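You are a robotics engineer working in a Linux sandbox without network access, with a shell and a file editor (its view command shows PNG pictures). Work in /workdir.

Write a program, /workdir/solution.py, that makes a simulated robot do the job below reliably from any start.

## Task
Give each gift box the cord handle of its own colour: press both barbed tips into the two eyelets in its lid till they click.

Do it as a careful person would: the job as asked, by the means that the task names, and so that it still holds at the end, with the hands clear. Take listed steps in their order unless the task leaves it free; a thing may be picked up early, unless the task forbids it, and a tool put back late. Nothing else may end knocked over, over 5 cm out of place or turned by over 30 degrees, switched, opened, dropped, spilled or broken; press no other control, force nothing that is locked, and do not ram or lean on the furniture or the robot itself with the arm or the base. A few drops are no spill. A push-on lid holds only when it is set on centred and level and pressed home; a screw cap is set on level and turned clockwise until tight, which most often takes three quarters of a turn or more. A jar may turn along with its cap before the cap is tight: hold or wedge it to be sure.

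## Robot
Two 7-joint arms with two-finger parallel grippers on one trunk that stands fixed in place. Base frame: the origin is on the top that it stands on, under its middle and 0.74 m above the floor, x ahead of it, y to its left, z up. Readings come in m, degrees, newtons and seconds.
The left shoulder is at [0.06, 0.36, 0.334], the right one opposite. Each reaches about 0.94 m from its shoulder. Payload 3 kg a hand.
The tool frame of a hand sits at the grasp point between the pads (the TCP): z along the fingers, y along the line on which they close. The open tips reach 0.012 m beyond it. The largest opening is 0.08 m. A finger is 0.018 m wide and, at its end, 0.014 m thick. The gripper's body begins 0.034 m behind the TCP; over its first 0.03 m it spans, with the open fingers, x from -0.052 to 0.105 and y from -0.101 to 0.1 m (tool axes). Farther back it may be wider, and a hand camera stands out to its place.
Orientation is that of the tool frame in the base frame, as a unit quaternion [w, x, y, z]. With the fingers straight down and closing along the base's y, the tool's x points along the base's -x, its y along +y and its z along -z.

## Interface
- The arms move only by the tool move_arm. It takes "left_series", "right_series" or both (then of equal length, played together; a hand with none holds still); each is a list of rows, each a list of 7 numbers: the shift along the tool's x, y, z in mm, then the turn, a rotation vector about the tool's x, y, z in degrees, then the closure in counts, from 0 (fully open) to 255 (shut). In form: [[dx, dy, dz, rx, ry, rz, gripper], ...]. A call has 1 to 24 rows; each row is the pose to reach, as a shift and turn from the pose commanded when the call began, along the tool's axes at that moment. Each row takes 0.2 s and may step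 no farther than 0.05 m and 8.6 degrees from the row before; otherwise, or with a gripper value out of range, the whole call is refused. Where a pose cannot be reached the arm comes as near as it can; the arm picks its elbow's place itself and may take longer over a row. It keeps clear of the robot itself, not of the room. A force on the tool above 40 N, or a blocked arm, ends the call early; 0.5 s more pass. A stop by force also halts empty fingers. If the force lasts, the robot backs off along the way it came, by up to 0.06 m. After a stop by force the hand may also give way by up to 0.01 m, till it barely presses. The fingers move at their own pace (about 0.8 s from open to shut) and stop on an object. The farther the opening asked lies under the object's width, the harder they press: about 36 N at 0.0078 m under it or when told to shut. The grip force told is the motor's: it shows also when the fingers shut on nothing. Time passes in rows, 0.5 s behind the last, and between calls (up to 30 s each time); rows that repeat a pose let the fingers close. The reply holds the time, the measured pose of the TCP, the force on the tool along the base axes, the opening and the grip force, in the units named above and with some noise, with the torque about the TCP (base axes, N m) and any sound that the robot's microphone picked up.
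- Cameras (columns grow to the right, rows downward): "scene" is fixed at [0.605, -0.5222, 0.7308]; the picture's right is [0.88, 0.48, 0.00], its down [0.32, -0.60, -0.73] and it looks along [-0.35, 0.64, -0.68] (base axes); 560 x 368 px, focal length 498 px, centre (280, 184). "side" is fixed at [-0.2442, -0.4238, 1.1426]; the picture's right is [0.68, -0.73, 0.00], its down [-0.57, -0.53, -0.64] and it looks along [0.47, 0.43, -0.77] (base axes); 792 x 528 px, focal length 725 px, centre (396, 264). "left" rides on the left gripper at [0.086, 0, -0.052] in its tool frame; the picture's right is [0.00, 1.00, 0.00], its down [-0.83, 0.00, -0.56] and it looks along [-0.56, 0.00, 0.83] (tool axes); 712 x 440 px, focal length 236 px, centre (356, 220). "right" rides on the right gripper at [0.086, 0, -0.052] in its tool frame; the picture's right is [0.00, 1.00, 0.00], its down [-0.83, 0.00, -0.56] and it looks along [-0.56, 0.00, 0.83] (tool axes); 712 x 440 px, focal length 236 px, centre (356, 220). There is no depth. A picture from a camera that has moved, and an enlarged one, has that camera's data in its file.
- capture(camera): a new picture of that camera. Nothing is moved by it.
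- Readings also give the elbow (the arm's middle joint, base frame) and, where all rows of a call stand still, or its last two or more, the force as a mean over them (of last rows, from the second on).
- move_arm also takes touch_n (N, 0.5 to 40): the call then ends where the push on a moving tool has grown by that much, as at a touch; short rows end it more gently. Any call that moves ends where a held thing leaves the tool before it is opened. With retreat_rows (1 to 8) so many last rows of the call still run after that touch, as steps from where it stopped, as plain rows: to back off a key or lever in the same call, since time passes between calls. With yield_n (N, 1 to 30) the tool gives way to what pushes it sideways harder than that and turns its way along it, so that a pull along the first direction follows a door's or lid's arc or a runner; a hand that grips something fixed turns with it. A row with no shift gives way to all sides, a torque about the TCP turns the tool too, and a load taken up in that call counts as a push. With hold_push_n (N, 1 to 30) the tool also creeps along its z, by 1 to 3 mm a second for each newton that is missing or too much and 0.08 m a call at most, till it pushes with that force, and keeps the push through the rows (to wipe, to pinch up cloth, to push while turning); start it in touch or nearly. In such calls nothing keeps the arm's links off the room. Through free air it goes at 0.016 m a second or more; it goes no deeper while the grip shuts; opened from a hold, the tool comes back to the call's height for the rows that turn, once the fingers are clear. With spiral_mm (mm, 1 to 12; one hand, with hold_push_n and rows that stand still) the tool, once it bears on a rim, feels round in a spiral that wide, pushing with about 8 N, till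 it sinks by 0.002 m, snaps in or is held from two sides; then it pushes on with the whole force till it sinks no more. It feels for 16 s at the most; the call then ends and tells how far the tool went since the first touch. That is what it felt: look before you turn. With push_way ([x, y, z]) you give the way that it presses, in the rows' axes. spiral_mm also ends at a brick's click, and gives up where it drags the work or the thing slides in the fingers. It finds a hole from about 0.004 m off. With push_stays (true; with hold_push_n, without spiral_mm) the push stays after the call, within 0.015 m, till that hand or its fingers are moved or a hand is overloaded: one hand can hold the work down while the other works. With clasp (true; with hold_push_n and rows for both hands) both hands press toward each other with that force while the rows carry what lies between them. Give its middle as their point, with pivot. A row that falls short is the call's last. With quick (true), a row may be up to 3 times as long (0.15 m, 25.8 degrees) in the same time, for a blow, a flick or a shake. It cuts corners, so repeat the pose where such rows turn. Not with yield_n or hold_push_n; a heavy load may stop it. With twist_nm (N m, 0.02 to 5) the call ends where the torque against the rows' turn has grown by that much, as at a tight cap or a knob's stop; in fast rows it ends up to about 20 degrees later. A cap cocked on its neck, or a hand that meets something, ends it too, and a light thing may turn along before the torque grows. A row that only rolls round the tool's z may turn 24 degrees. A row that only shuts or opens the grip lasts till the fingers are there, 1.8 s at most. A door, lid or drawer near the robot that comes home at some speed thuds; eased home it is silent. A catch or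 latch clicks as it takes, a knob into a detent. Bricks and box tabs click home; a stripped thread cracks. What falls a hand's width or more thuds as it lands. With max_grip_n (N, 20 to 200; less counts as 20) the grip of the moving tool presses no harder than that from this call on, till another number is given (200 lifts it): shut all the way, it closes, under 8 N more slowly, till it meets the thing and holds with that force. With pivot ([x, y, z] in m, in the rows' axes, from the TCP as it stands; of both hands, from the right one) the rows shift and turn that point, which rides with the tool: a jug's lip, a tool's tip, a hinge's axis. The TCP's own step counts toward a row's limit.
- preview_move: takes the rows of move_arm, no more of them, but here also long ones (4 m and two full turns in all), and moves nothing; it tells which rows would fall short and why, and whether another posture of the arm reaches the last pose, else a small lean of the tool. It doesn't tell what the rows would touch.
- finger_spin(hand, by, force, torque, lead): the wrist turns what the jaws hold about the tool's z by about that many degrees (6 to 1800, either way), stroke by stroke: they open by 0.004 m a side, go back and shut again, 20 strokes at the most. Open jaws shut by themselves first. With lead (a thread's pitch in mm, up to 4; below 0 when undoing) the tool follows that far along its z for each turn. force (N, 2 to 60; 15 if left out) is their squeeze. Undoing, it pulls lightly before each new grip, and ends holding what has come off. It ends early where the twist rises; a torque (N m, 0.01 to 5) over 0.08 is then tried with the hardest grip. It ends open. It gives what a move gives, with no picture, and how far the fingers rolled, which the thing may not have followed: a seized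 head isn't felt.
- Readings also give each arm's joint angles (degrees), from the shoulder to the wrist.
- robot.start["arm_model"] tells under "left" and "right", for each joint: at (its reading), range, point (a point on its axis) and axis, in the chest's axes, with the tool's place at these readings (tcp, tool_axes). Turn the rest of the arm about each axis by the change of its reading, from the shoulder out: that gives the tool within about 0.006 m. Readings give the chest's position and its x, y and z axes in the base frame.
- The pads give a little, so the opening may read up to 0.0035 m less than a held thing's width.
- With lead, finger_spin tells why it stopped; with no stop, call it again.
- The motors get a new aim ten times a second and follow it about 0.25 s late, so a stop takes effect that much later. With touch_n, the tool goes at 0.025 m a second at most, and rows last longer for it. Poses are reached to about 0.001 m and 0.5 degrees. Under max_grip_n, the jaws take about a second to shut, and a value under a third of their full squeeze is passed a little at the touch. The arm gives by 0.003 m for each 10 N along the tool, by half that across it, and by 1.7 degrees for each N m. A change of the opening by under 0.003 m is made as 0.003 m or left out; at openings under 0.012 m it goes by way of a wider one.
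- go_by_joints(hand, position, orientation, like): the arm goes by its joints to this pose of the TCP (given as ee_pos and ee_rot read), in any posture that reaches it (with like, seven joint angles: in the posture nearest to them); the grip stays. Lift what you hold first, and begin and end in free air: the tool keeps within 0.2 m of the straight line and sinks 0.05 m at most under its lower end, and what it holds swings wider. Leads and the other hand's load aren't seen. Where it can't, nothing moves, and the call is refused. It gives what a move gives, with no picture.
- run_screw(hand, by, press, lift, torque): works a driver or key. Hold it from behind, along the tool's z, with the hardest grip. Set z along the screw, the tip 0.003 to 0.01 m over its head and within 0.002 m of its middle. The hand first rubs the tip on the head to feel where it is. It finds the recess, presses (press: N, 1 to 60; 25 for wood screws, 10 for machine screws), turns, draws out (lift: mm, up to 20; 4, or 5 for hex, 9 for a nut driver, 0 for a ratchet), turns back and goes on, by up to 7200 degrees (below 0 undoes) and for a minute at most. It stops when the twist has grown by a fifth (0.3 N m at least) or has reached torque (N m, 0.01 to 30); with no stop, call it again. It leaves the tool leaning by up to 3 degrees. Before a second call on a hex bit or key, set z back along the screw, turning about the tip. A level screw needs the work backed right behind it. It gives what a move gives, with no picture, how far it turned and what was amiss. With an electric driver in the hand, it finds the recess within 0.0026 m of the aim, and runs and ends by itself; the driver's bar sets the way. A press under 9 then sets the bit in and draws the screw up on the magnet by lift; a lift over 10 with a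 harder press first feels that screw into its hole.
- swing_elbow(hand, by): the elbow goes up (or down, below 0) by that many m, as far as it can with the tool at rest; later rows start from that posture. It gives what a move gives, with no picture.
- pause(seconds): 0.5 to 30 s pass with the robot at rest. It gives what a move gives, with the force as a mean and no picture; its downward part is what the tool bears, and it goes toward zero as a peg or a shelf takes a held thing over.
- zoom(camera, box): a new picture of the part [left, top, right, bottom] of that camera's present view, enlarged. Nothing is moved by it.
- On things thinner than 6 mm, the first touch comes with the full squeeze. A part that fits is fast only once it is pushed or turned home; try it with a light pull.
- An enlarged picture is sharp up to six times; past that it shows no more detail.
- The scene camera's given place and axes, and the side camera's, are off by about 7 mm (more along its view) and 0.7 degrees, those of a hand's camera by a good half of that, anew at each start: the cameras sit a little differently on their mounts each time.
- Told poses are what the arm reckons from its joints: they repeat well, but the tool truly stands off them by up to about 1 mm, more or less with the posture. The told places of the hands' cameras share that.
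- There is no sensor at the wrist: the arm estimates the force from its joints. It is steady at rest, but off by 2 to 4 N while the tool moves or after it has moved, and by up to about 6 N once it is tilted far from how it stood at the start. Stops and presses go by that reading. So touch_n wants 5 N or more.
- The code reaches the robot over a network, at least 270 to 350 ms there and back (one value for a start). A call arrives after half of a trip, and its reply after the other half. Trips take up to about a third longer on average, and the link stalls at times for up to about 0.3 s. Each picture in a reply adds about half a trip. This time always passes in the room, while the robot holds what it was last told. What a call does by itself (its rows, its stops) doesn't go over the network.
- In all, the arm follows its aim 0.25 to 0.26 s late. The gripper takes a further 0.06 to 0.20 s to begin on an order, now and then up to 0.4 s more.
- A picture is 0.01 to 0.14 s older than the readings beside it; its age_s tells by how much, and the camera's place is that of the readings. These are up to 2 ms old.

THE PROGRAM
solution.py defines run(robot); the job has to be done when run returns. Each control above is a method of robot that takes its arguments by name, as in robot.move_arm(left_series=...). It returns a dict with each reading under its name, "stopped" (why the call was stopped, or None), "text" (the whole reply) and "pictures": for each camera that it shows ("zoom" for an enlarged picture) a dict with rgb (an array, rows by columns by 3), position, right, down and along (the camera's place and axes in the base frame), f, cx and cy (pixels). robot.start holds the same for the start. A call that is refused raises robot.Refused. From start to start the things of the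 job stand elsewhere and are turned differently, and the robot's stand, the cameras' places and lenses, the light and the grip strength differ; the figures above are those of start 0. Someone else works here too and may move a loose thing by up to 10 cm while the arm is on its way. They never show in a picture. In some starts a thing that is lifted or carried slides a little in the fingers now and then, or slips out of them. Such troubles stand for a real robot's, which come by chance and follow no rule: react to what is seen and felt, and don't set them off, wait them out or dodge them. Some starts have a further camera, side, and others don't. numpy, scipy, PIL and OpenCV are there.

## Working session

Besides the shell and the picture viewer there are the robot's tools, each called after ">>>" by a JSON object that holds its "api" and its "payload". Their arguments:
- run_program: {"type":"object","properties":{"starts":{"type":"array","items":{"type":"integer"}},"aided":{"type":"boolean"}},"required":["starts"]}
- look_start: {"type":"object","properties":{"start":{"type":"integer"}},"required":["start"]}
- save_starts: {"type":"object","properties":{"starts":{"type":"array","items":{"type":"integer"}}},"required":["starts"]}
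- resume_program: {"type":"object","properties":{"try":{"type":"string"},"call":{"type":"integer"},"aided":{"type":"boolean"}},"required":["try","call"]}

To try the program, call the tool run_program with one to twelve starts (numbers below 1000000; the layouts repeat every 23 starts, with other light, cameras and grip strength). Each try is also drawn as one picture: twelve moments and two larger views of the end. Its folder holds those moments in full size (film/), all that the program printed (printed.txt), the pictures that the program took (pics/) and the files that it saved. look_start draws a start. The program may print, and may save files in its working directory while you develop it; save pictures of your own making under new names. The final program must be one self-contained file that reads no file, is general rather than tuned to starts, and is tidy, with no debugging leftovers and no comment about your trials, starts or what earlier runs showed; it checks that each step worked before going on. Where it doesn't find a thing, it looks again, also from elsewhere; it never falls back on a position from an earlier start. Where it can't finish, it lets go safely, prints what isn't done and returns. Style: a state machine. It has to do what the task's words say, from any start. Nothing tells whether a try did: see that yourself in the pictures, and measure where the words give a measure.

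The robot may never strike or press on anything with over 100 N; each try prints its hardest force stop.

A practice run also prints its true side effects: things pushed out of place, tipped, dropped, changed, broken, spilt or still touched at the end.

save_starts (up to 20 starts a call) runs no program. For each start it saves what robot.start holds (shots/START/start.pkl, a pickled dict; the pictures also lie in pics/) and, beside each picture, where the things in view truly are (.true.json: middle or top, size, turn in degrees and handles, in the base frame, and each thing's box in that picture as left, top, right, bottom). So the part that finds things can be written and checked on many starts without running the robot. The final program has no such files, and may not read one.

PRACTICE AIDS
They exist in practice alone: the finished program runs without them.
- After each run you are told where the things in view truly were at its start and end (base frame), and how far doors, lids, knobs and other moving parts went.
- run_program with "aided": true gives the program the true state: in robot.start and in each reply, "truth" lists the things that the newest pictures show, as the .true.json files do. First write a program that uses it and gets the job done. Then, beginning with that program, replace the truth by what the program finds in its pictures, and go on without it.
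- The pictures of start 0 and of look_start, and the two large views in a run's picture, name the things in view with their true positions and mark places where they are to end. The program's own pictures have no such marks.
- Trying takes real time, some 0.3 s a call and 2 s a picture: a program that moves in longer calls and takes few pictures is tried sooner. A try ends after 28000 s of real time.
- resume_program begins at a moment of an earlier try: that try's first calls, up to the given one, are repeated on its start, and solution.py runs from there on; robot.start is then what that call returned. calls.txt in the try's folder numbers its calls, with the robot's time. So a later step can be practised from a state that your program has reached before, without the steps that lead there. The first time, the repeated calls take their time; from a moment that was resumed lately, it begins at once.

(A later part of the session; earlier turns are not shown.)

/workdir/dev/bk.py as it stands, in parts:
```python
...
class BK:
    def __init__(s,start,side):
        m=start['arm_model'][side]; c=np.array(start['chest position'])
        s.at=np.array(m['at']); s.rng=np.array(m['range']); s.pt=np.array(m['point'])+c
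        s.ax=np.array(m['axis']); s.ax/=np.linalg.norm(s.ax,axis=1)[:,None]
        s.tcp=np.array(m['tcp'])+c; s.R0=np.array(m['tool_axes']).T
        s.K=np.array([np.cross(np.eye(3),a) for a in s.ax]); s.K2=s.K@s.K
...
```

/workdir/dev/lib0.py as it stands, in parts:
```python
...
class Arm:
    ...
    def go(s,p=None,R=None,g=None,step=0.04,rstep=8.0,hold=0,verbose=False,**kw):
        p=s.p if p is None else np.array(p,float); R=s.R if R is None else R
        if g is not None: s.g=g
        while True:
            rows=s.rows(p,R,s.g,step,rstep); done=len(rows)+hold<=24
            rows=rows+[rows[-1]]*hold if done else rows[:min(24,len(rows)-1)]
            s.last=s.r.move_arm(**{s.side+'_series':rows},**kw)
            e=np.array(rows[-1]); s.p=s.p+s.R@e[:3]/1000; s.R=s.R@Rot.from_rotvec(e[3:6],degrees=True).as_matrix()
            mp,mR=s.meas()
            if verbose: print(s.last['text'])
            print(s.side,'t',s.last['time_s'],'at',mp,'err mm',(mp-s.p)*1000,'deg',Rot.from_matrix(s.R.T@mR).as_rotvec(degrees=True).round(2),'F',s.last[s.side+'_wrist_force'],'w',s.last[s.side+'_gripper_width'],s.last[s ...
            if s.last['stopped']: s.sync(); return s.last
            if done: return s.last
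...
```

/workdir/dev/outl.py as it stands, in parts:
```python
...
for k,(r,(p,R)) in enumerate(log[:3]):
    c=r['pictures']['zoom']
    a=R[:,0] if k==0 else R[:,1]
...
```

View /tmp/m.png

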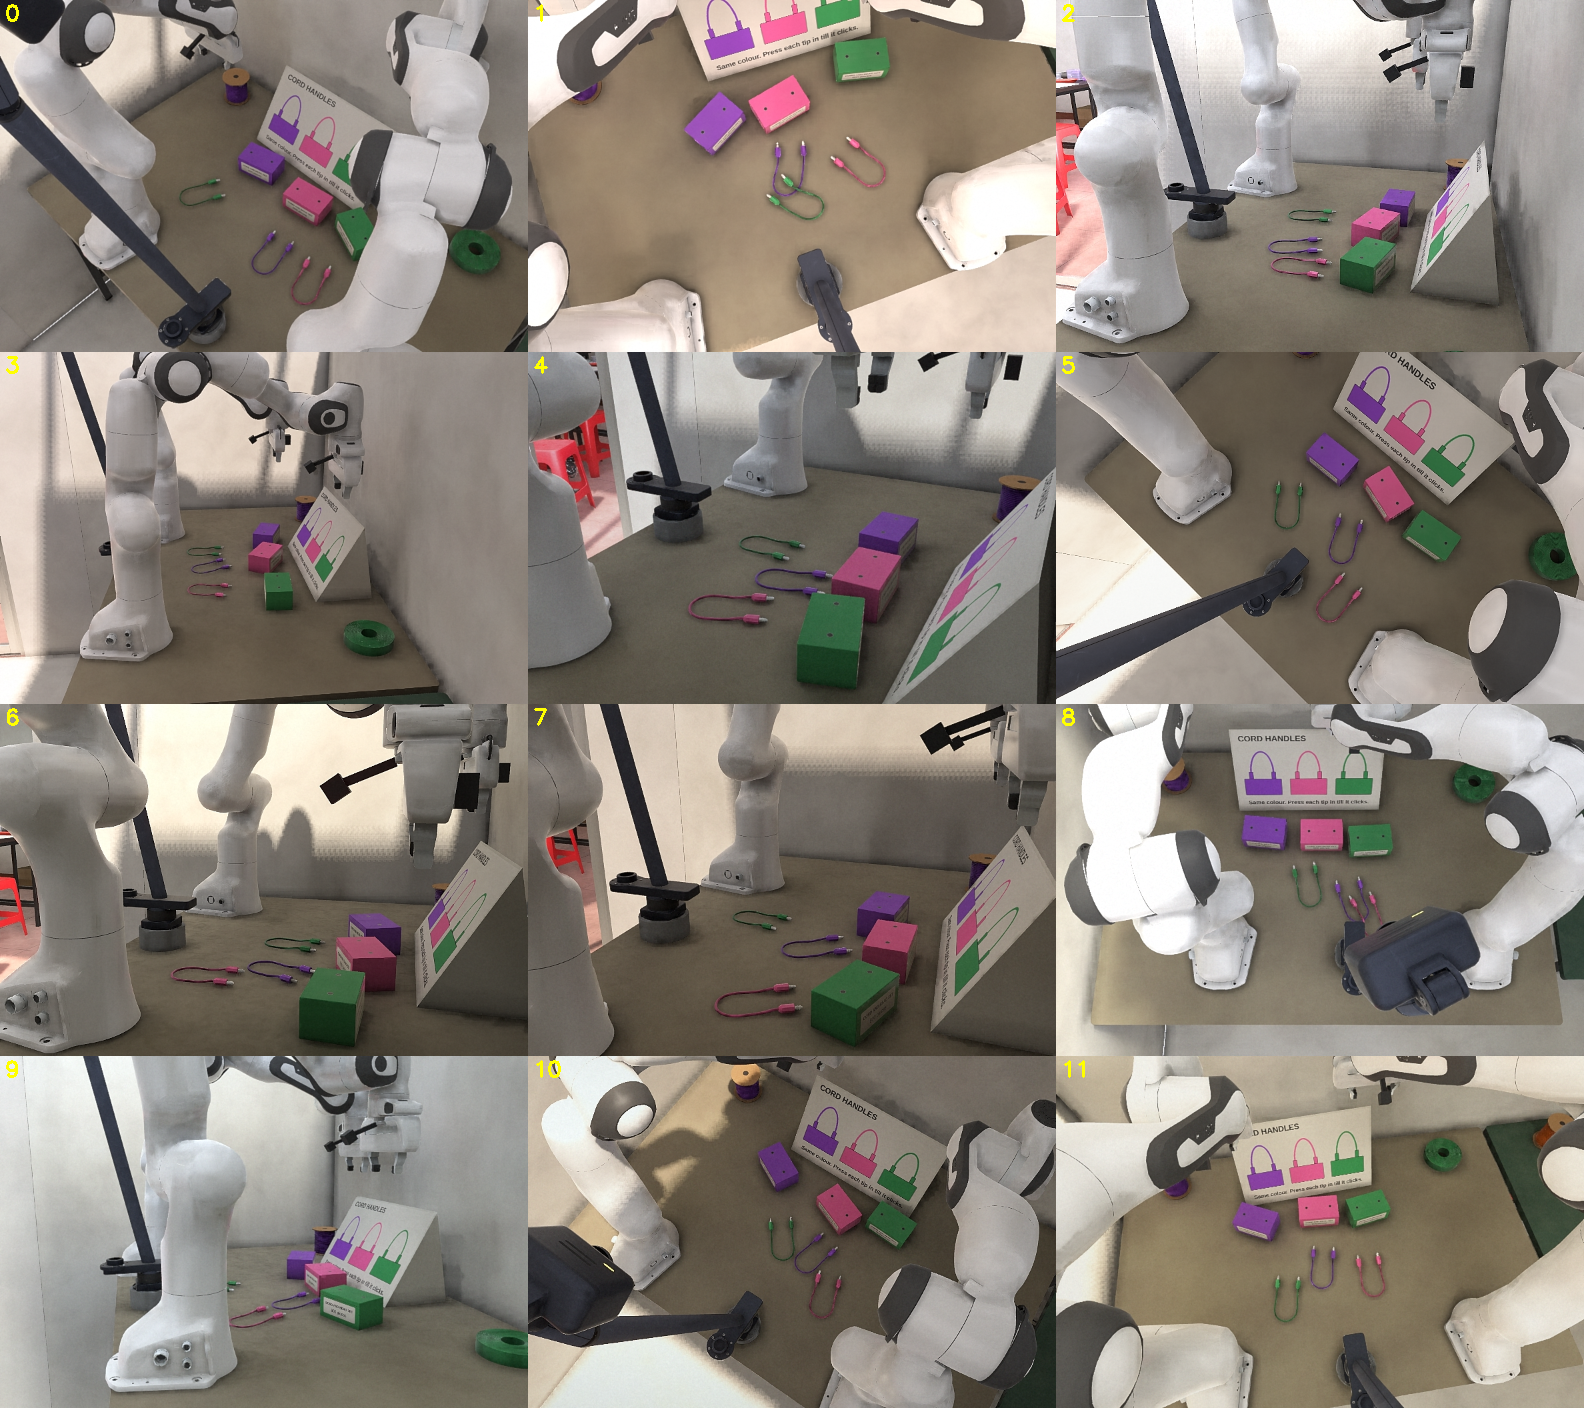

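```bash
mkdir -p /workdir/src; cd /workdir; cat > src/a_head.py <<'EOF'
"""Give each gift box the cord handle of its own colour.

A tip is taken off the table with leaning fingers, turned barb-down and pressed
into an eyelet till it clicks. While the first tip is carried to its box, the
second is laid out on the table where a hand can take it next.

Lengths are in m and angles in degrees. A hand pose is (x, y, z, heading, tilt).
"""
from dataclasses import dataclass, field
from itertools import product

import cv2
import numpy as np
from scipy.ndimage import gaussian_filter1d, map_coordinates
from scipy.optimize import least_squares, minimize
from scipy.spatial.transform import Rotation

# The things.
BOX_HALF = np.array([0.060, 0.0375, 0.030])
LID_Z = 0.0605
EYELET_GAP = 0.072
EYELET_RADIUS = 0.0035
SLEEVE_LENGTH = 0.024
SLEEVE_RADIUS = 0.0063
BARB_LENGTH = 0.012
CORD_LENGTH = 0.21

# The hand.
CAMERA_AT = np.array([0.086, 0.0, -0.052])
CAMERA_AXES = np.array([[0.0, 1.0, 0.0], [-0.827, 0.0, -0.562], [-0.562, 0.0, 0.827]]).T
PARK_JOINTS = np.array([0.0, -40.0, 0.0, 100.0, 0.0, 120.0, 0.0])

# The method.
GRIP_BACK = 0.019
OPENING = 0.028
CARRY_Z = 0.34
LAY_OUT = 0.165

UP = np.array([0.0, 0.0, 1.0])


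# ---------------------------------------------------------------- geometry

def heading(angle):
    """Level unit vector(s) at this angle from the base's x."""
    a = np.radians(angle)
    return np.stack([np.cos(a), np.sin(a), np.zeros_like(a)], -1)


def bearing(vector):
    return float(np.degrees(np.arctan2(vector[1], vector[0])))


def wrap(angle):
    return (angle + 180.0) % 360.0 - 180.0


def lean(angle, tilt):
    """Tool axes with the fingers leaning from straight down toward a heading, the camera behind them."""
    ahead, side = heading(angle), heading(np.add(angle, 90.0))
    t = np.radians(tilt)[..., None]
    x = -np.cos(t) * ahead - np.sin(t) * UP
    z = np.sin(t) * ahead - np.cos(t) * UP
    return np.stack([x, np.broadcast_to(side, x.shape), z], -1)


def frames(poses):
    poses = np.asarray(poses, float)
    return poses[..., :3], lean(poses[..., 3], poses[..., 4])


def pose_with(tool_point, place, angle, tilt):
    """The pose that brings a point of the tool frame to a place."""
    return np.r_[place - lean(angle, tilt) @ tool_point, angle, tilt]


def raised(pose, by):
    return pose + np.r_[0.0, 0.0, by, 0.0, 0.0]


def at_height(pose, z):
    return raised(pose, z - pose[2])


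def looking_at(target, distance, angle, tilt):
    """The pose that has the target in the middle of the hand camera's picture."""
    return pose_with(CAMERA_AT + distance * CAMERA_AXES[:, 2], target, angle, tilt)


def block_distance(points, centre, angle, half):
    axes = np.array([heading(angle), heading(angle + 90.0), UP]).T
    out = np.abs((points - centre) @ axes) - half
    return np.linalg.norm(np.maximum(out, 0.0), axis=-1) + np.minimum(out.max(-1), 0.0)


def rod_distance(points, start, end, radius):
    start, way = np.asarray(start, float), np.subtract(end, start)
    share = np.clip((points - start) @ way / (way @ way), 0.0, 1.0)
    return np.linalg.norm(points - start - share[..., None] * way, axis=-1) - radius


def block_skin(low, high, spacing=21.0):
    """Points all over a block's faces, as spheres of no radius."""
    ticks = [np.linspace(a, b, int(np.ceil((b - a) / spacing)) + 1) for a, b in zip(low, high)]
    grid = np.array(list(product(*ticks)))
    skin = grid[((grid == low) | (grid == high)).any(1)]
    return np.c_[skin, np.zeros(len(skin))]


def hand_spheres():
    """The hand, its camera and the wrist as (x, y, z, radius) in the tool frame; the fingers are apart."""
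    body = [block_skin((-17, -102, -60), (17, 102, -34)), block_skin((-28, -102, -110), (28, 102, -70)),
            block_skin((-52, -17, -83), (-30, 17, -45)), block_skin((75, -14, -84), (110, 14, -49)),
            [(x, 0, -105 + 0.4 * x, 8) for x in (40, 55, 70)],
            [(0, 0, z, 48) for z in (-130, -165, -200, -235)],
            [(0, y, -145, 25) for y in (-70, 70)]]
    gap = OPENING * 500
    fingers = [(x, side * (gap + y), z, 0) for x in (-9, 9) for side in (-1, 1)
               for y, z in ((0, 12), (14, 12), (14, -6), (26, -24))]
    return np.vstack(body) / 1000, np.array(fingers) / 1000


HAND_BODY, HAND_FINGERS = hand_spheres()
EOF
cat > src/c_arm.py <<'EOF'


# ---------------------------------------------------------------- the arms

class Chain:
    """An arm's kinematics, for many postures at once."""

    def __init__(self, model, chest):
        self.rest = np.array(model["at"])
        self.low, self.high = np.array(model["range"]).T
        self.points = np.array(model["point"]) + chest
        self.axes = np.array([axis / np.linalg.norm(axis) for axis in np.array(model["axis"])])
        self.cross = np.array([np.cross(np.eye(3), axis) for axis in self.axes])
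        self.tcp = np.array(model["tcp"]) + chest
        self.tool = np.array(model["tool_axes"]).T

    def forward(self, joints):
        """The tool's places and axes, and each joint's point and axis."""
        count = len(joints)
        turn, shift = np.tile(np.eye(3), (count, 1, 1)), np.zeros((count, 3))
        points, axes = np.zeros((count, 7, 3)), np.zeros((count, 7, 3))
        angles = np.radians(joints - self.rest)[..., None, None]
        for i, cross in enumerate(self.cross):
            points[:, i], axes[:, i] = turn @ self.points[i] + shift, turn @ self.axes[i]
            turn = turn @ (np.eye(3) + np.sin(angles[:, i]) * cross + (1 - np.cos(angles[:, i])) * (cross @ cross))
            shift = points[:, i] - turn @ self.points[i]
        return turn @ self.tcp + shift, turn @ self.tool, points, axes

    def seeds(self, place, turn):
        """First guesses for each tool pose, with the elbow and the wrist in several postures."""
        postures = np.array([(-0.8 * elbow, 30, elbow, 130, wrist, 30, 0)
                             for elbow in (30, 0, -30, -60) for wrist in (-100, 0, 100)], float)
        joints = np.tile(postures, (len(place), 1))
        place, turn = np.repeat(place, len(postures), 0), np.repeat(turn, len(postures), 0)
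        reach = place - self.points[0]
        joints[:, 0] += np.degrees(np.arctan2(reach[:, 1], reach[:, 0])) * self.axes[0, 2]
        _, tool, _, axes = self.forward(joints)
        rest = tool.transpose(0, 2, 1) @ turn
        roll = np.arctan2(rest[:, 1, 0] - rest[:, 0, 1], rest[:, 0, 0] + rest[:, 1, 1])
        joints[:, 6] += np.degrees(roll) * np.sign((axes[:, 6] * tool[:, :, 2]).sum(1))
        return joints, len(postures)

    def solve(self, place, turn, joints, fresh):
        """Joint angles near the given ones, and how far inside their ranges they are (below 0: no solution)."""
        joints = joints.copy()
        for _ in range(24 if fresh else 8):
            at, tool, points, axes = self.forward(joints)
            error = np.c_[place - at, 0.3 * Rotation.from_matrix(turn @ tool.transpose(0, 2, 1)).as_rotvec()]
            slope = np.concatenate([np.cross(axes, at[:, None] - points), 0.3 * axes], 2)
            if fresh:
                slope[:, 2] = 0.0
            step = slope @ np.linalg.solve(slope.transpose(0, 2, 1) @ slope + 1e-4 * np.eye(6), error[..., None])
            joints += np.degrees(step[..., 0] * np.minimum(1.0, 0.5 / (np.abs(step).max(1) + 1e-9)))
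        if fresh:
            middle = (self.low + self.high) / 2
            joints = middle + wrap(joints - middle)
        margin = np.minimum(joints - self.low, self.high - joints).min(1)
        return joints, np.where(np.linalg.norm(error, axis=1) < 0.002, margin, -99.0)

    def link_spheres(self, joints):
        """The elbow, the forearm and the wrist as spheres' middles."""
        points = self.forward(joints)[2]
        share = np.linspace(0.0, 1.0, 6)[:, None]
        return points[:, 3, None] * (1 - share) + points[:, 5, None] * share


class Arm:
    """One arm: its readings, its moves and its camera."""

    def __init__(self, robot, side):
        self.robot, self.side = robot, side
        self.chain = Chain(robot.start["arm_model"][side], np.array(robot.start["chest position"]))
        self.reply = robot.start
        self.closure = 0.0
        self.mount = np.zeros(6)
        self.calibrated = False
        self.parked = False
        lens = robot.start["pictures"][side]
        self.focal, self.picture_size = lens["f"], np.array(lens["rgb"].shape[1::-1])

    def read(self, name):
        return np.array(self.reply[f"{self.side}_{name}"], float)

    @property
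    def place(self):
        return self.read("ee_pos")

    @property
    def turn(self):
        return Rotation.from_quat(np.roll(self.read("ee_rot"), -1)).as_matrix()

    @property
    def joints(self):
        return self.read("joint angles")

    @property
    def pose(self):
        turn = self.turn
        angle = bearing(turn[:, 1]) - 90.0
        return np.r_[self.place, angle, np.degrees(np.arctan2(turn[:, 2] @ heading(angle), -turn[2, 2]))]

    def send(self, rows, **options):
        self.reply = self.robot.move_arm(**{f"{self.side}_series": rows}, **options)
        return not self.reply["stopped"]

    def row(self, origin, place, turn):
        shift = origin[1].T @ (place - origin[0]) * 1000
        spin = Rotation.from_matrix(origin[1].T @ turn).as_rotvec(degrees=True)
        return [*map(float, shift), *map(float, spin), self.closure]

    def steps(self, poses, stride, swing):
        """Tool frames from here through the poses, no more than a stride and a swing apart."""
        steps = [(self.place, self.turn)]
        for place, turn in zip(*frames(poses)):
            last_place, last_turn = steps[-1]
            spin = Rotation.from_matrix(last_turn.T @ turn).as_rotvec(degrees=True)
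            count = int(max(np.linalg.norm(place - last_place) / stride, np.linalg.norm(spin) / swing)) + 1
            steps += [(last_place + (place - last_place) * share,
                       last_turn @ Rotation.from_rotvec(spin * share, degrees=True).as_matrix())
                      for share in np.arange(1, count + 1) / count]
        return steps

    def reaches(self, poses):
        """Whether the robot expects to get through these poses from its present posture."""
        steps = self.steps(poses, 0.25, 30.0)
        rows = [self.row(steps[0], *step) for step in steps[1:25]]
        return "short" not in self.robot.preview_move(**{f"{self.side}_series": rows})["text"]

    def follow(self, poses, stride=0.035, **options):
        """Go through the poses in straight lines; tell whether the last one was reached."""
        steps = self.steps(poses, stride, 7.5)
        for first in range(0, len(steps) - 1, 22):
            if not self.send([self.row(steps[first], *step) for step in steps[first + 1:first + 23]], **options):
                return False
        return self.is_at(*steps[-1])

    def is_at(self, place, turn):
        off = Rotation.from_matrix(self.turn.T @ turn).magnitude()
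        return np.linalg.norm(self.place - place) < 0.005 and np.degrees(off) < 3.0

    def nudge(self, shift, **options):
        """Shift the commanded pose by a short step in base axes."""
        row = self.row((np.zeros(3), self.turn), np.asarray(shift, float), self.turn)
        return self.send([row, row], **options)

    def set_opening(self, width):
        self.closure = float(255 * (1 - width / 0.08))

    def grip(self, width):
        self.set_opening(width)
        self.send([[0, 0, 0, 0, 0, 0, self.closure]] * 3)

    def swing_to(self, joints):
        """Go to a posture by the joints; tell whether that worked."""
        place, turn = (part[0] for part in self.chain.forward(joints[None])[:2])
        quaternion = np.roll(Rotation.from_matrix(turn).as_quat(), 1)
        try:
            self.reply = self.robot.go_by_joints(hand=self.side, position=place.tolist(),
                                                 orientation=quaternion.tolist(), like=joints.tolist())
        except self.robot.Refused:
            return False
        return self.is_at(place, turn)

    def look(self, target=None, radius=None):
        """A picture from the hand's camera: all of it, or enlarged about a target."""
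        if target is None:
            return View(self.robot.capture(camera=self.side)["pictures"][self.side], self.mount)
        seen = CAMERA_AXES.T @ (self.turn.T @ (target - self.place) - CAMERA_AT)
        depth, size = max(seen[2], 0.02), self.picture_size
        half = size / size[1] * np.clip(self.focal * radius / depth, size[1] / 12, size[1] / 2)
        middle = np.clip(size / 2 + self.focal * seen[:2] / depth, half, size - half)
        box = np.round(np.r_[middle - half, middle + half]).astype(int).tolist()
        return View(self.robot.zoom(camera=self.side, box=box)["pictures"]["zoom"], self.mount)
EOF
python - <<'EOF'
import json,glob,pickle,numpy as np
st=pickle.load(open('/workdir/shots/0/start.pkl','rb')); print(st['arm_model']['left']); print(st['left_joint angles'])
for s in range(12):
    st=pickle.load(open(f'/workdir/shots/{s}/start.pkl','rb'))
    t={}
    for f in glob.glob(f'/workdir/shots/{s}/pics/*.true.json'):
        d=json.load(open(f)); d=d['things'] if isinstance(d,dict) else d
        for x in d: t[x['name']]=x
    c=t['handle chart']; print(s,st['left_ee_pos'],st['right_ee_pos'],st['chest position'],st['pictures']['right']['f'],st['pictures']['left']['f'],c['centre'],c['size'],c['yaw'],[ (t[k]['centre'],t[k]['size']) for k in t if 'gift' in k][0])
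EOF
```

```text
{'at': [-13.58, -15.09, 0.81, 142.66, 0.28, 52.5, -12.97], 'range': [[-164.0, 164.0], [-99.0, 99.0], [-164.0, 164.0], [6.0, 174.0], [-164.0, 164.0], [-33.0, 179.0], [-209.0, 119.0]], 'point': [[0.06, 0.36, 0.0], [0.06, 0.36, 0.0], [-0.02, 0.3407, 0.3051], [0.0577, 0.3583, 0.3266], [0.4034, 0.4374, 0.1578], [0.4034, 0.4374, 0.1578], [0.4891, 0.4571, 0.0507]], 'axis': [[0.0, 0.0, -1.0], [-0.2348, 0.972, 0.0], [0.253, 0.0611, -0.9655], [-0.2215, 0.9752, 0.0037], [-0.7724, -0.1777, 0.6098], [-0.2245, 0.9745, -0.0003], [0.0012, 0.0006, 1.0]], 'slides': [False, False, False, False, False, False, False], 'tcp': [0.4889, 0.4571, -0.0493], 'tool_axes': [[-1.0, -0.0001, 0.0012], [-0.0001, 1.0, -0.0006], [-0.0012, -0.0006, -1.0]]}
[-13.6, -15.1, 0.8, 142.7, 0.3, 52.5, -13.0]
0 [0.4888, 0.4571, 0.2846] [0.6699, -0.1176, 0.3592] [-0.0001, 0.0, 0.3341] 235.5 235.5 [0.613, 0.127, 0.113] [0.42, 0.17, 0.225] -92.0 ([0.449, 0.236, 0.03], [0.12, 0.075, 0.06])
1 [0.5957, 0.1361, 0.2755] [0.4797, -0.3077, 0.2629] [0.0, 0.0, 0.334] 235.5 235.5 [0.616, -0.127, 0.113] [0.42, 0.17, 0.225] -93.0 ([0.451, -0.274, 0.03], [0.12, 0.075, 0.06])
2 [0.5066, 0.2295, 0.3678] [0.5623, -0.1249, 0.3612] [0.0001, 0.0, 0.334] 235.5 235.5 [0.623, 0.034, 0.113] [0.42, 0.17, 0.225] -93.0 ([0.468, 0.207, 0.03], [0.12, 0.075, 0.06])
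3 [0.4967, 0.396, 0.2954] [0.6048, -0.1685, 0.3257] [-0.0, 0.0002, 0.3341] 235.5 235.5 [0.61, -0.008, 0.113] [0.42, 0.17, 0.225] -87.0 ([0.44, 0.228, 0.03], [0.12, 0.075, 0.06])
4 [0.5418, 0.1404, 0.2844] [0.4656, -0.2722, 0.3628] [-0.0001, 0.0001, 0.3339] 235.5 235.5 [0.617, -0.124, 0.113] [0.42, 0.17, 0.225] -94.0 ([0.421, 0.095, 0.03], [0.12, 0.075, 0.06])
5 [0.5406, 0.2286, 0.2595] [0.5781, -0.1887, 0.2774] [0.0001, 0.0, 0.3342] 235.5 235.5 [0.527, 0.024, 0.113] [0.42, 0.17, 0.225] -89.0 ([0.317, 0.124, 0.03], [0.12, 0.075, 0.06])
6 [0.6345, 0.0865, 0.3034] [0.5058, -0.391, 0.2665] [-0.0, 0.0001, 0.3341] 235.5 235.5 [0.618, 0.012, 0.113] [0.42, 0.17, 0.225] -92.0 ([0.406, -0.279, 0.03], [0.12, 0.075, 0.06])
7 [0.6239, 0.3137, 0.3081] [0.6034, -0.2305, 0.3328] [-0.0001, -0.0001, 0.3341] 235.5 235.5 [0.624, 0.035, 0.113] [0.42, 0.17, 0.225] -91.0 ([0.429, -0.172, 0.03], [0.12, 0.075, 0.06])
8 [0.4692, 0.4894, 0.348] [0.5267, 0.0112, 0.2831] [0.0002, 0.0001, 0.3341] 235.5 235.5 [0.524, 0.123, 0.113] [0.42, 0.17, 0.225] -89.0 ([0.345, 0.085, 0.03], [0.12, 0.075, 0.06])
9 [0.6526, 0.227, 0.3143] [0.5158, -0.1888, 0.3328] [0.0, -0.0001, 0.334] 235.5 235.5 [0.618, 0.031, 0.113] [0.42, 0.17, 0.225] -90.0 ([0.421, -0.229, 0.03], [0.12, 0.075, 0.06])
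10 [0.6089, 0.1999, 0.3453] [0.5718, -0.343, 0.3118] [-0.0001, -0.0, 0.334] 235.5 235.5 [0.614, -0.018, 0.113] [0.42, 0.17, 0.225] -91.0 ([0.468, -0.194, 0.03], [0.12, 0.075, 0.06])
11 [0.4943, 0.2659, 0.344] [0.6253, -0.1348, 0.3284] [-0.0, -0.0002, 0.334] 235.5 235.5 [0.624, 0.049, 0.113] [0.42, 0.17, 0.225] -87.0 ([0.453, 0.222, 0.03], [0.12, 0.075, 0.06])
```

```bash
cd /workdir; cat > src/b_view.py <<'EOF'


# ---------------------------------------------------------------- pictures

class View:
    """A picture with its camera; the mount is the camera's shift and turn from its told place."""

    def __init__(self, picture, mount):
        self.picture = picture
        self.rgb = picture["rgb"]
        self.focal, self.middle = picture["f"], np.array([picture["cx"], picture["cy"]])
        told = np.array([picture["right"], picture["down"], picture["along"]]).T
        self.origin = picture["position"] + told @ mount[:3]
        self.axes = told @ Rotation.from_rotvec(mount[3:]).as_matrix()

    def pixels(self, points):
        """Array coordinates (column, row) of points."""
        seen = (points - self.origin) @ self.axes
        return self.middle - 0.5 + self.focal * seen[..., :2] / np.maximum(seen[..., 2:], 1e-3)

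    def rays(self, pixels):
        flat = (pixels + 0.5 - self.middle) / self.focal
        rays = np.concatenate([flat, np.ones_like(flat[..., :1])], -1) @ self.axes.T
        return rays / np.linalg.norm(rays, axis=-1, keepdims=True)

    def on_level(self, pixels, z):
        rays = self.rays(np.asarray(pixels, float))
        return self.origin + rays * ((z - self.origin[2]) / np.minimum(rays[..., 2:], -1e-3))

    def sample(self, points):
        """The colours seen at a grid of points; black where the picture doesn't reach."""
        where = self.pixels(points).astype(np.float32)
        return cv2.remap(self.rgb, where[..., 0], where[..., 1], cv2.INTER_LINEAR)
EOF
cat > src/d_world.py <<'EOF'


# ---------------------------------------------------------------- the table and what is on it

@dataclass(eq=False)
class Box:
    hue: float
    middle: np.ndarray
    angle: float
    seated: list = field(default_factory=lambda: [False, False])

    def eyelet(self, which):
        return self.middle + (which - 0.5) * EYELET_GAP * heading(self.angle)

    def corners(self):
        axes = np.array([heading(self.angle), heading(self.angle + 90.0), UP])
        return self.middle * [1, 1, 0.5] + (np.array(list(product((-1, 1), repeat=3))) * BOX_HALF) @ axes


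@dataclass(eq=False)
class Tip:
    """A tip that lies flat: the middle of its sleeve's front face and its barb's heading."""
    box: Box
    front: np.ndarray
    angle: float


class World:
    """What the arms have to keep clear of."""

    def __init__(self):
        self.boxes = []
        self.tips = []
        self.chart_foot = 0.45

    def distance(self, points):
        """From points to the nearest thing that stands on the table or round it."""
        x, y, z = np.moveaxis(points, -1, 0)
        behind = x - self.chart_foot
        gaps = [np.maximum(0.486 * z - 0.874 * behind, z - 0.235), 0.19 - behind, 0.62 - np.abs(y),
                rod_distance(points, (0, 0, 0), (0, 0, 0.04), 0.06),
                block_distance(points, (-0.015, 0, 0.1), 0.0, (0.1, 0.035, 0.02)),
                rod_distance(points, (0, 0, 0.1), (-0.17, 0, 0.8), 0.03)]
        for box in self.boxes:
            gaps.append(block_distance(points, box.middle * [1, 1, 0.5], box.angle, BOX_HALF))
            gaps += [rod_distance(points, box.eyelet(which), box.eyelet(which) + 0.03 * UP, 0.012)
                     for which in (0, 1) if box.seated[which]]
        return np.min(gaps, 0)

    def hand_cost(self, place, turn):
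        """How tight it is for the hand at each tool pose; infinite where it would touch."""
        body = place[:, None] + HAND_BODY[:, :3] @ turn.transpose(0, 2, 1)
        fingers = place[:, None] + HAND_FINGERS[:, :3] @ turn.transpose(0, 2, 1)
        room = (np.minimum(self.distance(body), body[..., 2] + 0.004) - HAND_BODY[:, 3]).min(1)
        return 2 * squeeze(room, 0.005, 0.025) + squeeze(self.distance(fingers).min(1), 0.001, 0.004)

    def arm_cost(self, arm, joints):
        links = arm.chain.link_spheres(joints)
        return squeeze(np.minimum(self.distance(links), links[..., 2]).min(1) - 0.065, 0.005, 0.05)


def squeeze(room, least, ample):
    """A cost that is nothing with ample room, 1 with the least, and infinite below that."""
    return np.where(room < least, np.inf, np.clip((ample - room) / (ample - least), 0.0, 1.0) ** 2)


# ---------------------------------------------------------------- planning

@dataclass(eq=False)
class Plan:
    cost: float
    arm: Arm
    poses: np.ndarray
    joints: np.ndarray
    about: object = None


def rate(world, arm, paths, key, about=None, start=None):
    """Plans for those paths (lists of poses) that the arm can follow, the easiest first.

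    The posture is chosen at the pose numbered key, unless the joints to start from are given.
    """
    paths = np.asarray(paths, float)
    if not paths.size:
        return []
    length = paths.shape[1]
    place, turn = frames(paths)
    costs = np.zeros(len(paths))
    for k in sorted(range(length), key=lambda k: abs(k - key)):
        free = np.isfinite(costs)
        costs[free] = np.maximum(costs[free], world.hand_cost(place[free, k], turn[free, k]))
    index = np.flatnonzero(np.isfinite(costs))
    if not len(index):
        return []
    if start is None:
        first, count = arm.chain.seeds(place[index, key], turn[index, key])
        index = np.repeat(index, count)
    else:
        first = np.tile(start, (len(index), 1))
    joints, strain = np.zeros((len(index), length, 7)), np.zeros(len(index))
    for k in sorted(range(length), key=lambda k: abs(k - key)):
        guess = first if k == key else joints[:, k + np.sign(key - k)]
        joints[:, k], margin = arm.chain.solve(place[index, k], turn[index, k], guess, k == key and start is None)
        strain = np.maximum(strain, squeeze(margin, 3.0, 22.0) + world.arm_cost(arm, joints[:, k]))
        keep = np.isfinite(strain)
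        index, joints, strain = index[keep], joints[keep], strain[keep]
        if not len(index):
            return []
    total = costs[index] + strain + (joints[:, key, 2] / 150.0) ** 2
    best = {index[i]: i for i in np.argsort(-total)}
    plans = [Plan(total[i], arm, paths[n], joints[i], about[n] if about else None) for n, i in best.items()]
    return easiest(plans)


def easiest(plans):
    return sorted(plans, key=lambda plan: plan.cost)


def route(world, arm, goal):
    """Postures to go through on the way to the goal: none if the direct way is free, else one higher up."""
    between = (arm.joints + goal) / 2
    ways = [[goal]] + [[between + [swing, -lift, 0, -lift / 2, 0, 0, 0], goal]
                       for lift in (15, 30) for swing in (0, -25)] + [[PARK_JOINTS, goal]]
    floor = min(arm.place[2], arm.chain.forward(goal[None])[0][0, 2]) - 0.035

    def cost(way):
        stops = [arm.joints, *way]
        joints = np.vstack([np.linspace(a, b, 14)[1:] for a, b in zip(stops, stops[1:])])
        place, turn = arm.chain.forward(joints)[:2]
        tight = np.minimum(world.hand_cost(place, turn) + world.arm_cost(arm, joints), 20.0)
        return tight.sum() + 50 * np.maximum(floor - place[:, 2], 0.0).sum() + len(way)

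    return sorted(ways, key=cost)
EOF
cat > dev/g1.py <<'EOF'

import pickle
np.set_printoptions(precision=4, suppress=True, linewidth=200)
def run(robot):
    LOG=[]
    W=World(); arms=[Arm(robot,s) for s in('right','left')]
    def travel(arm,q):
        for way in route(W,arm,q):
            ok=all(arm.swing_to(x) for x in way)
            print(arm.side,arm.reply['time_s'],'way',len(way),ok,'want',q.round(0),'got',arm.joints,arm.reply['stopped'])
            if ok: return True
    def shot(arm,tag,*a):
        v=arm.look(*a); LOG.append((arm.side,tag,v.picture,robot.pause(seconds=0.5)['truth'] if tag=='over' else None))
    for a in arms:
        p=a.pose; p[2]=0.45; p[0]-=0.06; print(a.follow([p]),a.pose,a.reply['time_s'])
    for a in arms[::-1]: print(a.swing_to(PARK_JOINTS),a.pose,a.reply['time_s'])
    for a in arms:
        pl=rate(W,a,[[looking_at(np.array([0.34,0,0]),0.44,az,-20)] for az in(0,15,-15)],0)
        travel(a,pl[0].joints[0]); shot(a,'over')
        T=LOG[-1][3]
        W.boxes=[Box(0,np.r_[t['centre'][:2],LID_Z],t['yaw']) for t in T if 'gift' in t['name']]
        W.chart_foot=max(b.corners()[:,0].max() for b in W.boxes)
        mid=np.mean([b.middle for b in W.boxes],0)
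        for az,tilt,d in((0,15,0.2),(55,-15,0.27),(0,-25,0.2),(-55,-15,0.27)):
            pl=rate(W,a,[[looking_at(mid,d+dd,az+da,tilt)] for dd in(0,0.04) for da in(0,10,-10)],0)
            if not pl: print('no view',az,tilt); continue
            travel(a,pl[0].joints[0]); shot(a,'cal')
        tips=[t for t in T if 'tip' in t['name']]
        for t in tips[(a.side=='left')::3]:
            c=np.array(t['centre']); az=wrap(t['yaw']+90); az=az if abs(az)<90 else wrap(az+180)
            pl=rate(W,a,[[looking_at(c,0.2,az+da,-34)] for da in(180,0,90)],0)
            if pl: travel(a,pl[0].joints[0]); shot(a,'tip',c,0.08)
        travel(a,PARK_JOINTS)
    for l in LOG: l[2]['rgb']=cv2.imencode('.png',l[2]['rgb'])[1]
    pickle.dump(LOG,open('log.pkl','wb'))
EOF
cat src/a_head.py src/b_view.py src/c_arm.py src/d_world.py dev/g1.py > solution.py; python - <<'EOF'
import pickle,time,numpy as np
exec(open('/workdir/solution.py').read())
class R: start=pickle.load(open('/workdir/shots/0/start.pkl','rb'))
W=World(); print(HAND_BODY.shape)
for s in('right','left'):
    a=Arm(R,s); print(a.pose, a.chain.forward(PARK_JOINTS[None])[0], a.chain.link_spheres(PARK_JOINTS[None]))
    t=time.time(); pl=rate(W,a,[[looking_at(np.array([0.34,0,0]),0.44,az,-20)] for az in(0,15,-15)],0); print(time.time()-t,[(p.cost,p.poses,p.joints) for p in pl]); print(route(W,a,pl[0].joints[0])[0])
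EOF
```

```text
(265, 4)
[ 0.6699 -0.1176  0.3592  0.      0.    ] [[ 0.2992 -0.36    0.6857]] [[[-0.0801 -0.36    0.6292]
  [-0.0218 -0.36    0.6819]
  [ 0.0364 -0.36    0.7346]
  [ 0.0947 -0.36    0.7873]
  [ 0.153  -0.36    0.84  ]
  [ 0.2112 -0.36    0.8927]]]
0.011684179306030273 [(np.float64(0.0), array([[  0.2951,   0.    ,   0.3482,   0.    , -20.    ]]), array([[ 50.2627, -13.4685,   0.    , 129.8339,  15.6459,  77.209 ,  44.9554]])), (np.float64(0.0), array([[  0.2966,  -0.0116,   0.3482,  15.    , -20.    ]]), array([[ 50.5631, -12.6686,   0.    , 128.3822,  11.6197,  80.9667,  32.0476]])), (np.float64(0.0), array([[  0.2966,   0.0116,   0.3482, -15.    , -20.    ]]), array([[ 50.2356, -14.38  ,   0.    , 131.5562,  19.0098,  72.439 ,  57.9197]]))]
[array([ 50.2627, -13.4685,   0.    , 129.8339,  15.6459,  77.209 ,  44.9554])]
[ 0.4888  0.4571  0.2846  0.     -0.1146] [[0.2993 0.36   0.6856]] [[[-0.08    0.3601  0.6292]
  [-0.0218  0.36    0.6819]
  [ 0.0365  0.36    0.7346]
  [ 0.0948  0.36    0.7873]
  [ 0.153   0.36    0.8399]
  [ 0.2113  0.36    0.8926]]]
0.009954214096069336 [(np.float64(0.0), array([[  0.2951,   0.    ,   0.3482,   0.    , -20.    ]]), array([[ 50.2676, -13.4769,   0.    , 129.8365,  15.6389,  77.208 ,  44.9564]])), (np.float64(0.0), array([[  0.2966,  -0.0116,   0.3482,  15.    , -20.    ]]), array([[ 50.239 , -14.3892,   0.    , 131.5602,  19.0028,  72.4377,  57.9194]])), (np.float64(0.0), array([[  0.2966,   0.0116,   0.3482, -15.    , -20.    ]]), array([[ 50.5698, -12.6768,   0.    , 128.3842,  11.613 ,  80.966 ,  32.0499]]))]
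[array([ 50.2676, -13.4769,   0.    , 129.8365,  15.6389,  77.208 ,  44.9564])]
```

>>> {"api": "run_program", "payload": {"starts": [0,5], "aided": true}}

```text
start 0: the program ran to its end; ended at 57 s after 36 calls; force stops 0; side effects: none; picture: runs/010_start0/film.png
truly, at the start (base frame, m): purple cord handle middle [0.228, 0.011, 0.003]; purple cord tip middle [0.293, 0.051, 0.007], turned -81.0 degrees; purple cord tip middle [0.302, -0.008, 0.007], turned -81.0 degrees; pink cord handle middle [0.237, -0.12, 0.003]; pink cord tip middle [0.296, -0.073, 0.007], turned -75.0 degrees; pink cord tip middle [0.312, -0.131, 0.007], turned -75.0 degrees; green cord handle middle [0.24, 0.312, 0.003]; green cord tip middle [0.316, 0.306, 0.007], turned -118.0 degrees; green cord tip middle [0.288, 0.253, 0.007], turned -118.0 degrees; purple cord spool middle [0.635, 0.53, 0.045], turned -90.0 degrees; purple gift box middle [0.449, 0.236, 0.03], turned -78.0 degrees; handle chart middle [0.613, 0.127, 0.113], turned -92.0 degrees; green gift box middle [0.445, -0.124, 0.03], turned -117.0 degrees; pink gift box middle [0.435, 0.044, 0.03], turned -84.0 degrees; green webbing roll middle [0.625, -0.38, 0.013], turned -90.0 degrees
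truly, at the end (base frame, m): purple cord handle middle [0.228, 0.011, 0.003]; purple cord tip middle [0.293, 0.051, 0.007], turned -81.0 degrees; purple cord tip middle [0.302, -0.008, 0.007], turned -81.0 degrees; pink cord handle middle [0.237, -0.12, 0.003]; pink cord tip middle [0.296, -0.073, 0.007], turned -75.0 degrees; pink cord tip middle [0.312, -0.131, 0.007], turned -75.0 degrees; green cord handle middle [0.24, 0.312, 0.003]; green cord tip middle [0.316, 0.306, 0.007], turned -118.0 degrees; green cord tip middle [0.288, 0.253, 0.007], turned -118.0 degrees
True [ 0.6096 -0.1178  0.4494  0.      0.1146] 1.5
True [0.4282 0.4574 0.45   0.     0.    ] 3.5
True [0.2993 0.3602 0.6859 0.0001 0.1146] 5.5
True [ 0.2988 -0.3605  0.6858  0.2292 -0.0002] 8.1
right 10.5 way 1 True want [ 50. -13.   0. 130.  16.  77.  45.] got [ 48.  -13.4   2.1 129.7  16.   77.6  44.9] None
right 14.5 way 1 True want [ 52.   9.   0. 137. -27.  27.  76.] got [ 52.6   9.4  -0.3 137.1 -27.3  26.8  76.2] None
right 17.9 way 1 True want [ 47.  13.   0. 113.  -2.  69.  -7.] got [ 44.   13.1   3.6 112.7  -2.9  69.   -6. ] None
right 20.3 way 1 True want [ 41.  27.   0. 104.  17.  70.  32.] got [ 40.6  26.7  -0.1 103.7  17.2  70.   31.8] None
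right 23.1 way 1 True want [ 46.   8.   0. 123.  20.  48.  87.] got [ 46.1   8.2  -0.4 123.1  19.9  47.4  87.5] None
right 27.1 way 1 True want [ 69.  28.   0. 112. -17.  71. -20.] got [ 66.7  27.7   2.4 112.4 -18.2  71.4 -19.2] None
right 29.6 way 1 True want [ 35.  12.   0. 137.  12.  63.  11.] got [ 33.4  12.1   1.2 137.5  12.1  63.3  11.3] None
right 32.7 way 1 True want [  0. -40.   0. 100.   0. 120.   0.] got [  0.1 -40.2  -0.1 100.1   0.1 119.7   0. ] None
left 35.1 way 1 True want [ 50. -13.   0. 130.  16.  77.  45.] got [ 48.1 -13.6   2.2 129.9  15.9  77.2  44.9] None
left 39.2 way 1 True want [ 44.   0.   0. 150. -31.  24.  82.] got [ 38.5   0.1   6.  149.5 -30.6  24.7  81.7] None
left 41.9 way 1 True want [ 39.  -6.   0. 135.  19.  49.  91.] got [ 36.2  -5.8   2.3 134.6  19.8  49.4  90.7] None
left 44.9 way 1 True want [ 33.  17.   0. 118.  14.  67.  24.] got [ 30.5  17.3   2.4 118.1  13.7  66.6  24.8] None
left 47.3 way 1 True want [ 40.   2.   0. 128.  -4.  65. -13.] got [ 36.7   1.6   2.8 128.2  -4.3  64.5 -13.2] None
left 50.3 way 1 True want [ 68.   6.   0. 149. -67.  36. -43.] got [ 60.7   6.4   7.5 149.2 -68.1  37.  -42.3] None
left 53.2 way 1 True want [ 17.   3.   0. 151.  -7.  60.  -5.] got [ 19.5   2.9  -2.3 151.   -6.8  59.6  -5.6] None
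left 56.6 way 1 True want [  0. -40.   0. 100.   0. 120.   0.] got [  0.3 -40.1  -0.2 100.1   0.1 119.9  -0.1] None

start 5: the program ran to its end; ended at 59 s after 35 calls; force stops 0; side effects: none; picture: runs/010_start5/film.png
truly, at the start (base frame, m): purple cord handle middle [0.163, -0.056, 0.003]; purple cord tip middle [0.212, 0.001, 0.007], turned -64.0 degrees; purple cord tip middle [0.238, -0.052, 0.007], turned -64.0 degrees; pink cord handle middle [0.031, -0.139, 0.003]; pink cord tip middle [0.1, -0.106, 0.007], turned -88.0 degrees; pink cord tip middle [0.102, -0.166, 0.007], turned -88.0 degrees; green cord handle middle [0.13, 0.116, 0.003]; green cord tip middle [0.167, 0.183, 0.007], turned -52.0 degrees; green cord tip middle [0.204, 0.136, 0.007], turned -52.0 degrees; handle chart middle [0.527, 0.024, 0.113], turned -89.0 degrees; purple cord spool middle [0.535, 0.43, 0.045], turned -90.0 degrees; purple gift box middle [0.317, 0.124, 0.03], turned -87.0 degrees; green gift box middle [0.338, -0.206, 0.03], turned -83.0 degrees; pink gift box middle [0.347, -0.05, 0.03], turned -106.0 degrees; green webbing roll middle [0.525, -0.48, 0.013], turned -90.0 degrees
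truly, at the end (base frame, m): purple cord handle middle [0.163, -0.056, 0.003]; purple cord tip middle [0.212, 0.001, 0.007], turned -64.0 degrees; purple cord tip middle [0.238, -0.052, 0.007], turned -64.0 degrees; pink cord handle middle [0.031, -0.139, 0.003]; pink cord tip middle [0.1, -0.106, 0.007], turned -88.0 degrees; pink cord tip middle [0.102, -0.166, 0.007], turned -88.0 degrees; green cord handle middle [0.13, 0.116, 0.003]; green cord tip middle [0.167, 0.183, 0.007], turned -52.0 degrees; green cord tip middle [0.204, 0.136, 0.007], turned -52.0 degrees
True [ 0.5178 -0.1888  0.4501  0.0001  0.1146] 1.9
True [0.4797 0.2293 0.45   0.     0.    ] 3.9
True [ 0.2991  0.3599  0.6858 -0.2282  0.3431] 6.0
True [ 0.2995 -0.3603  0.6861  0.1146  0.0001] 8.2
right 10.7 way 1 True want [ 50. -14.   0. 130.  16.  77.  45.] got [ 48.2 -13.4   2.  129.7  15.8  77.4  44.8] None
right 14.8 way 1 True want [ 57.  -9.   0. 159. -32.  27.  95.] got [ 55.7  -8.9   1.5 159.4 -32.   27.   95.6] None
right 18.7 way 1 True want [ 49. -10.   0. 142.  -2.  63.  -5.] got [ 50.6 -10.1  -1.3 141.9  -1.9  63.1  -4.4] None
right 21.2 way 1 True want [ 41.   5.   0. 136.  19.  60.  29.] got [ 45.1   5.6  -4.2 135.3  19.   60.2  28.2] None
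right 24.2 way 1 True want [ 48. -15.   0. 151.  22.  43.  87.] got [ 45.4 -14.9   2.3 150.5  22.5  43.3  86.3] None
right 27.4 way 1 True want [ 57.  17.   0. 131.  19.  64.  18.] got [ 55.3  16.8   1.9 130.6  18.1  63.8  18.6] None
right 34.1 way 2 True want [ 83.  -5.   0. 162.  -6.  57.  -4.] got [ 81.6  -5.4   1.9 162.1  -5.8  57.2  -4.1] None
right 38.0 way 1 True want [  0. -40.   0. 100.   0. 120.   0.] got [  0.1 -39.9  -0.1  99.8   0.  120.1   0. ] None
left 40.5 way 1 True want [ 50. -14.   0. 130.  16.  77.  45.] got [ 48.2 -13.4   1.9 129.7  15.9  77.4  45. ] None
left 44.4 way 1 True want [ 67.  -5.   0. 150. -27.  32.  89.] got [ 64.5  -4.8   2.5 149.8 -26.6  31.9  89.3] None
left 47.1 way 1 True want [ 55.  -4.   0. 139.  21.  42.  94.] got [ 59.6  -3.8  -4.7 138.8  20.8  41.7  94.8] None
left 50.0 way 1 True want [ 48.  14.   0. 123.  21.  61.  35.] got [ 46.6  14.2   1.3 123.3  20.4  61.6  34.9] None
left 52.4 way 1 True want [ 56.   1.   0. 129.   0.  65.   1.] got [ 49.2   1.3   6.6 128.5   0.3  65.1   0.6] None
left 55.3 way 1 True want [ 81.  14.   0. 137. -44.  50. -37.] got [ 77.8  13.6   3.2 137.3 -45.5  50.3 -36.7] None
left 59.1 way 1 True want [  0. -40.   0. 100.   0. 120.   0.] got [  0.2 -40.   -0.1  99.9  -0.1 120.    0.2] None
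```

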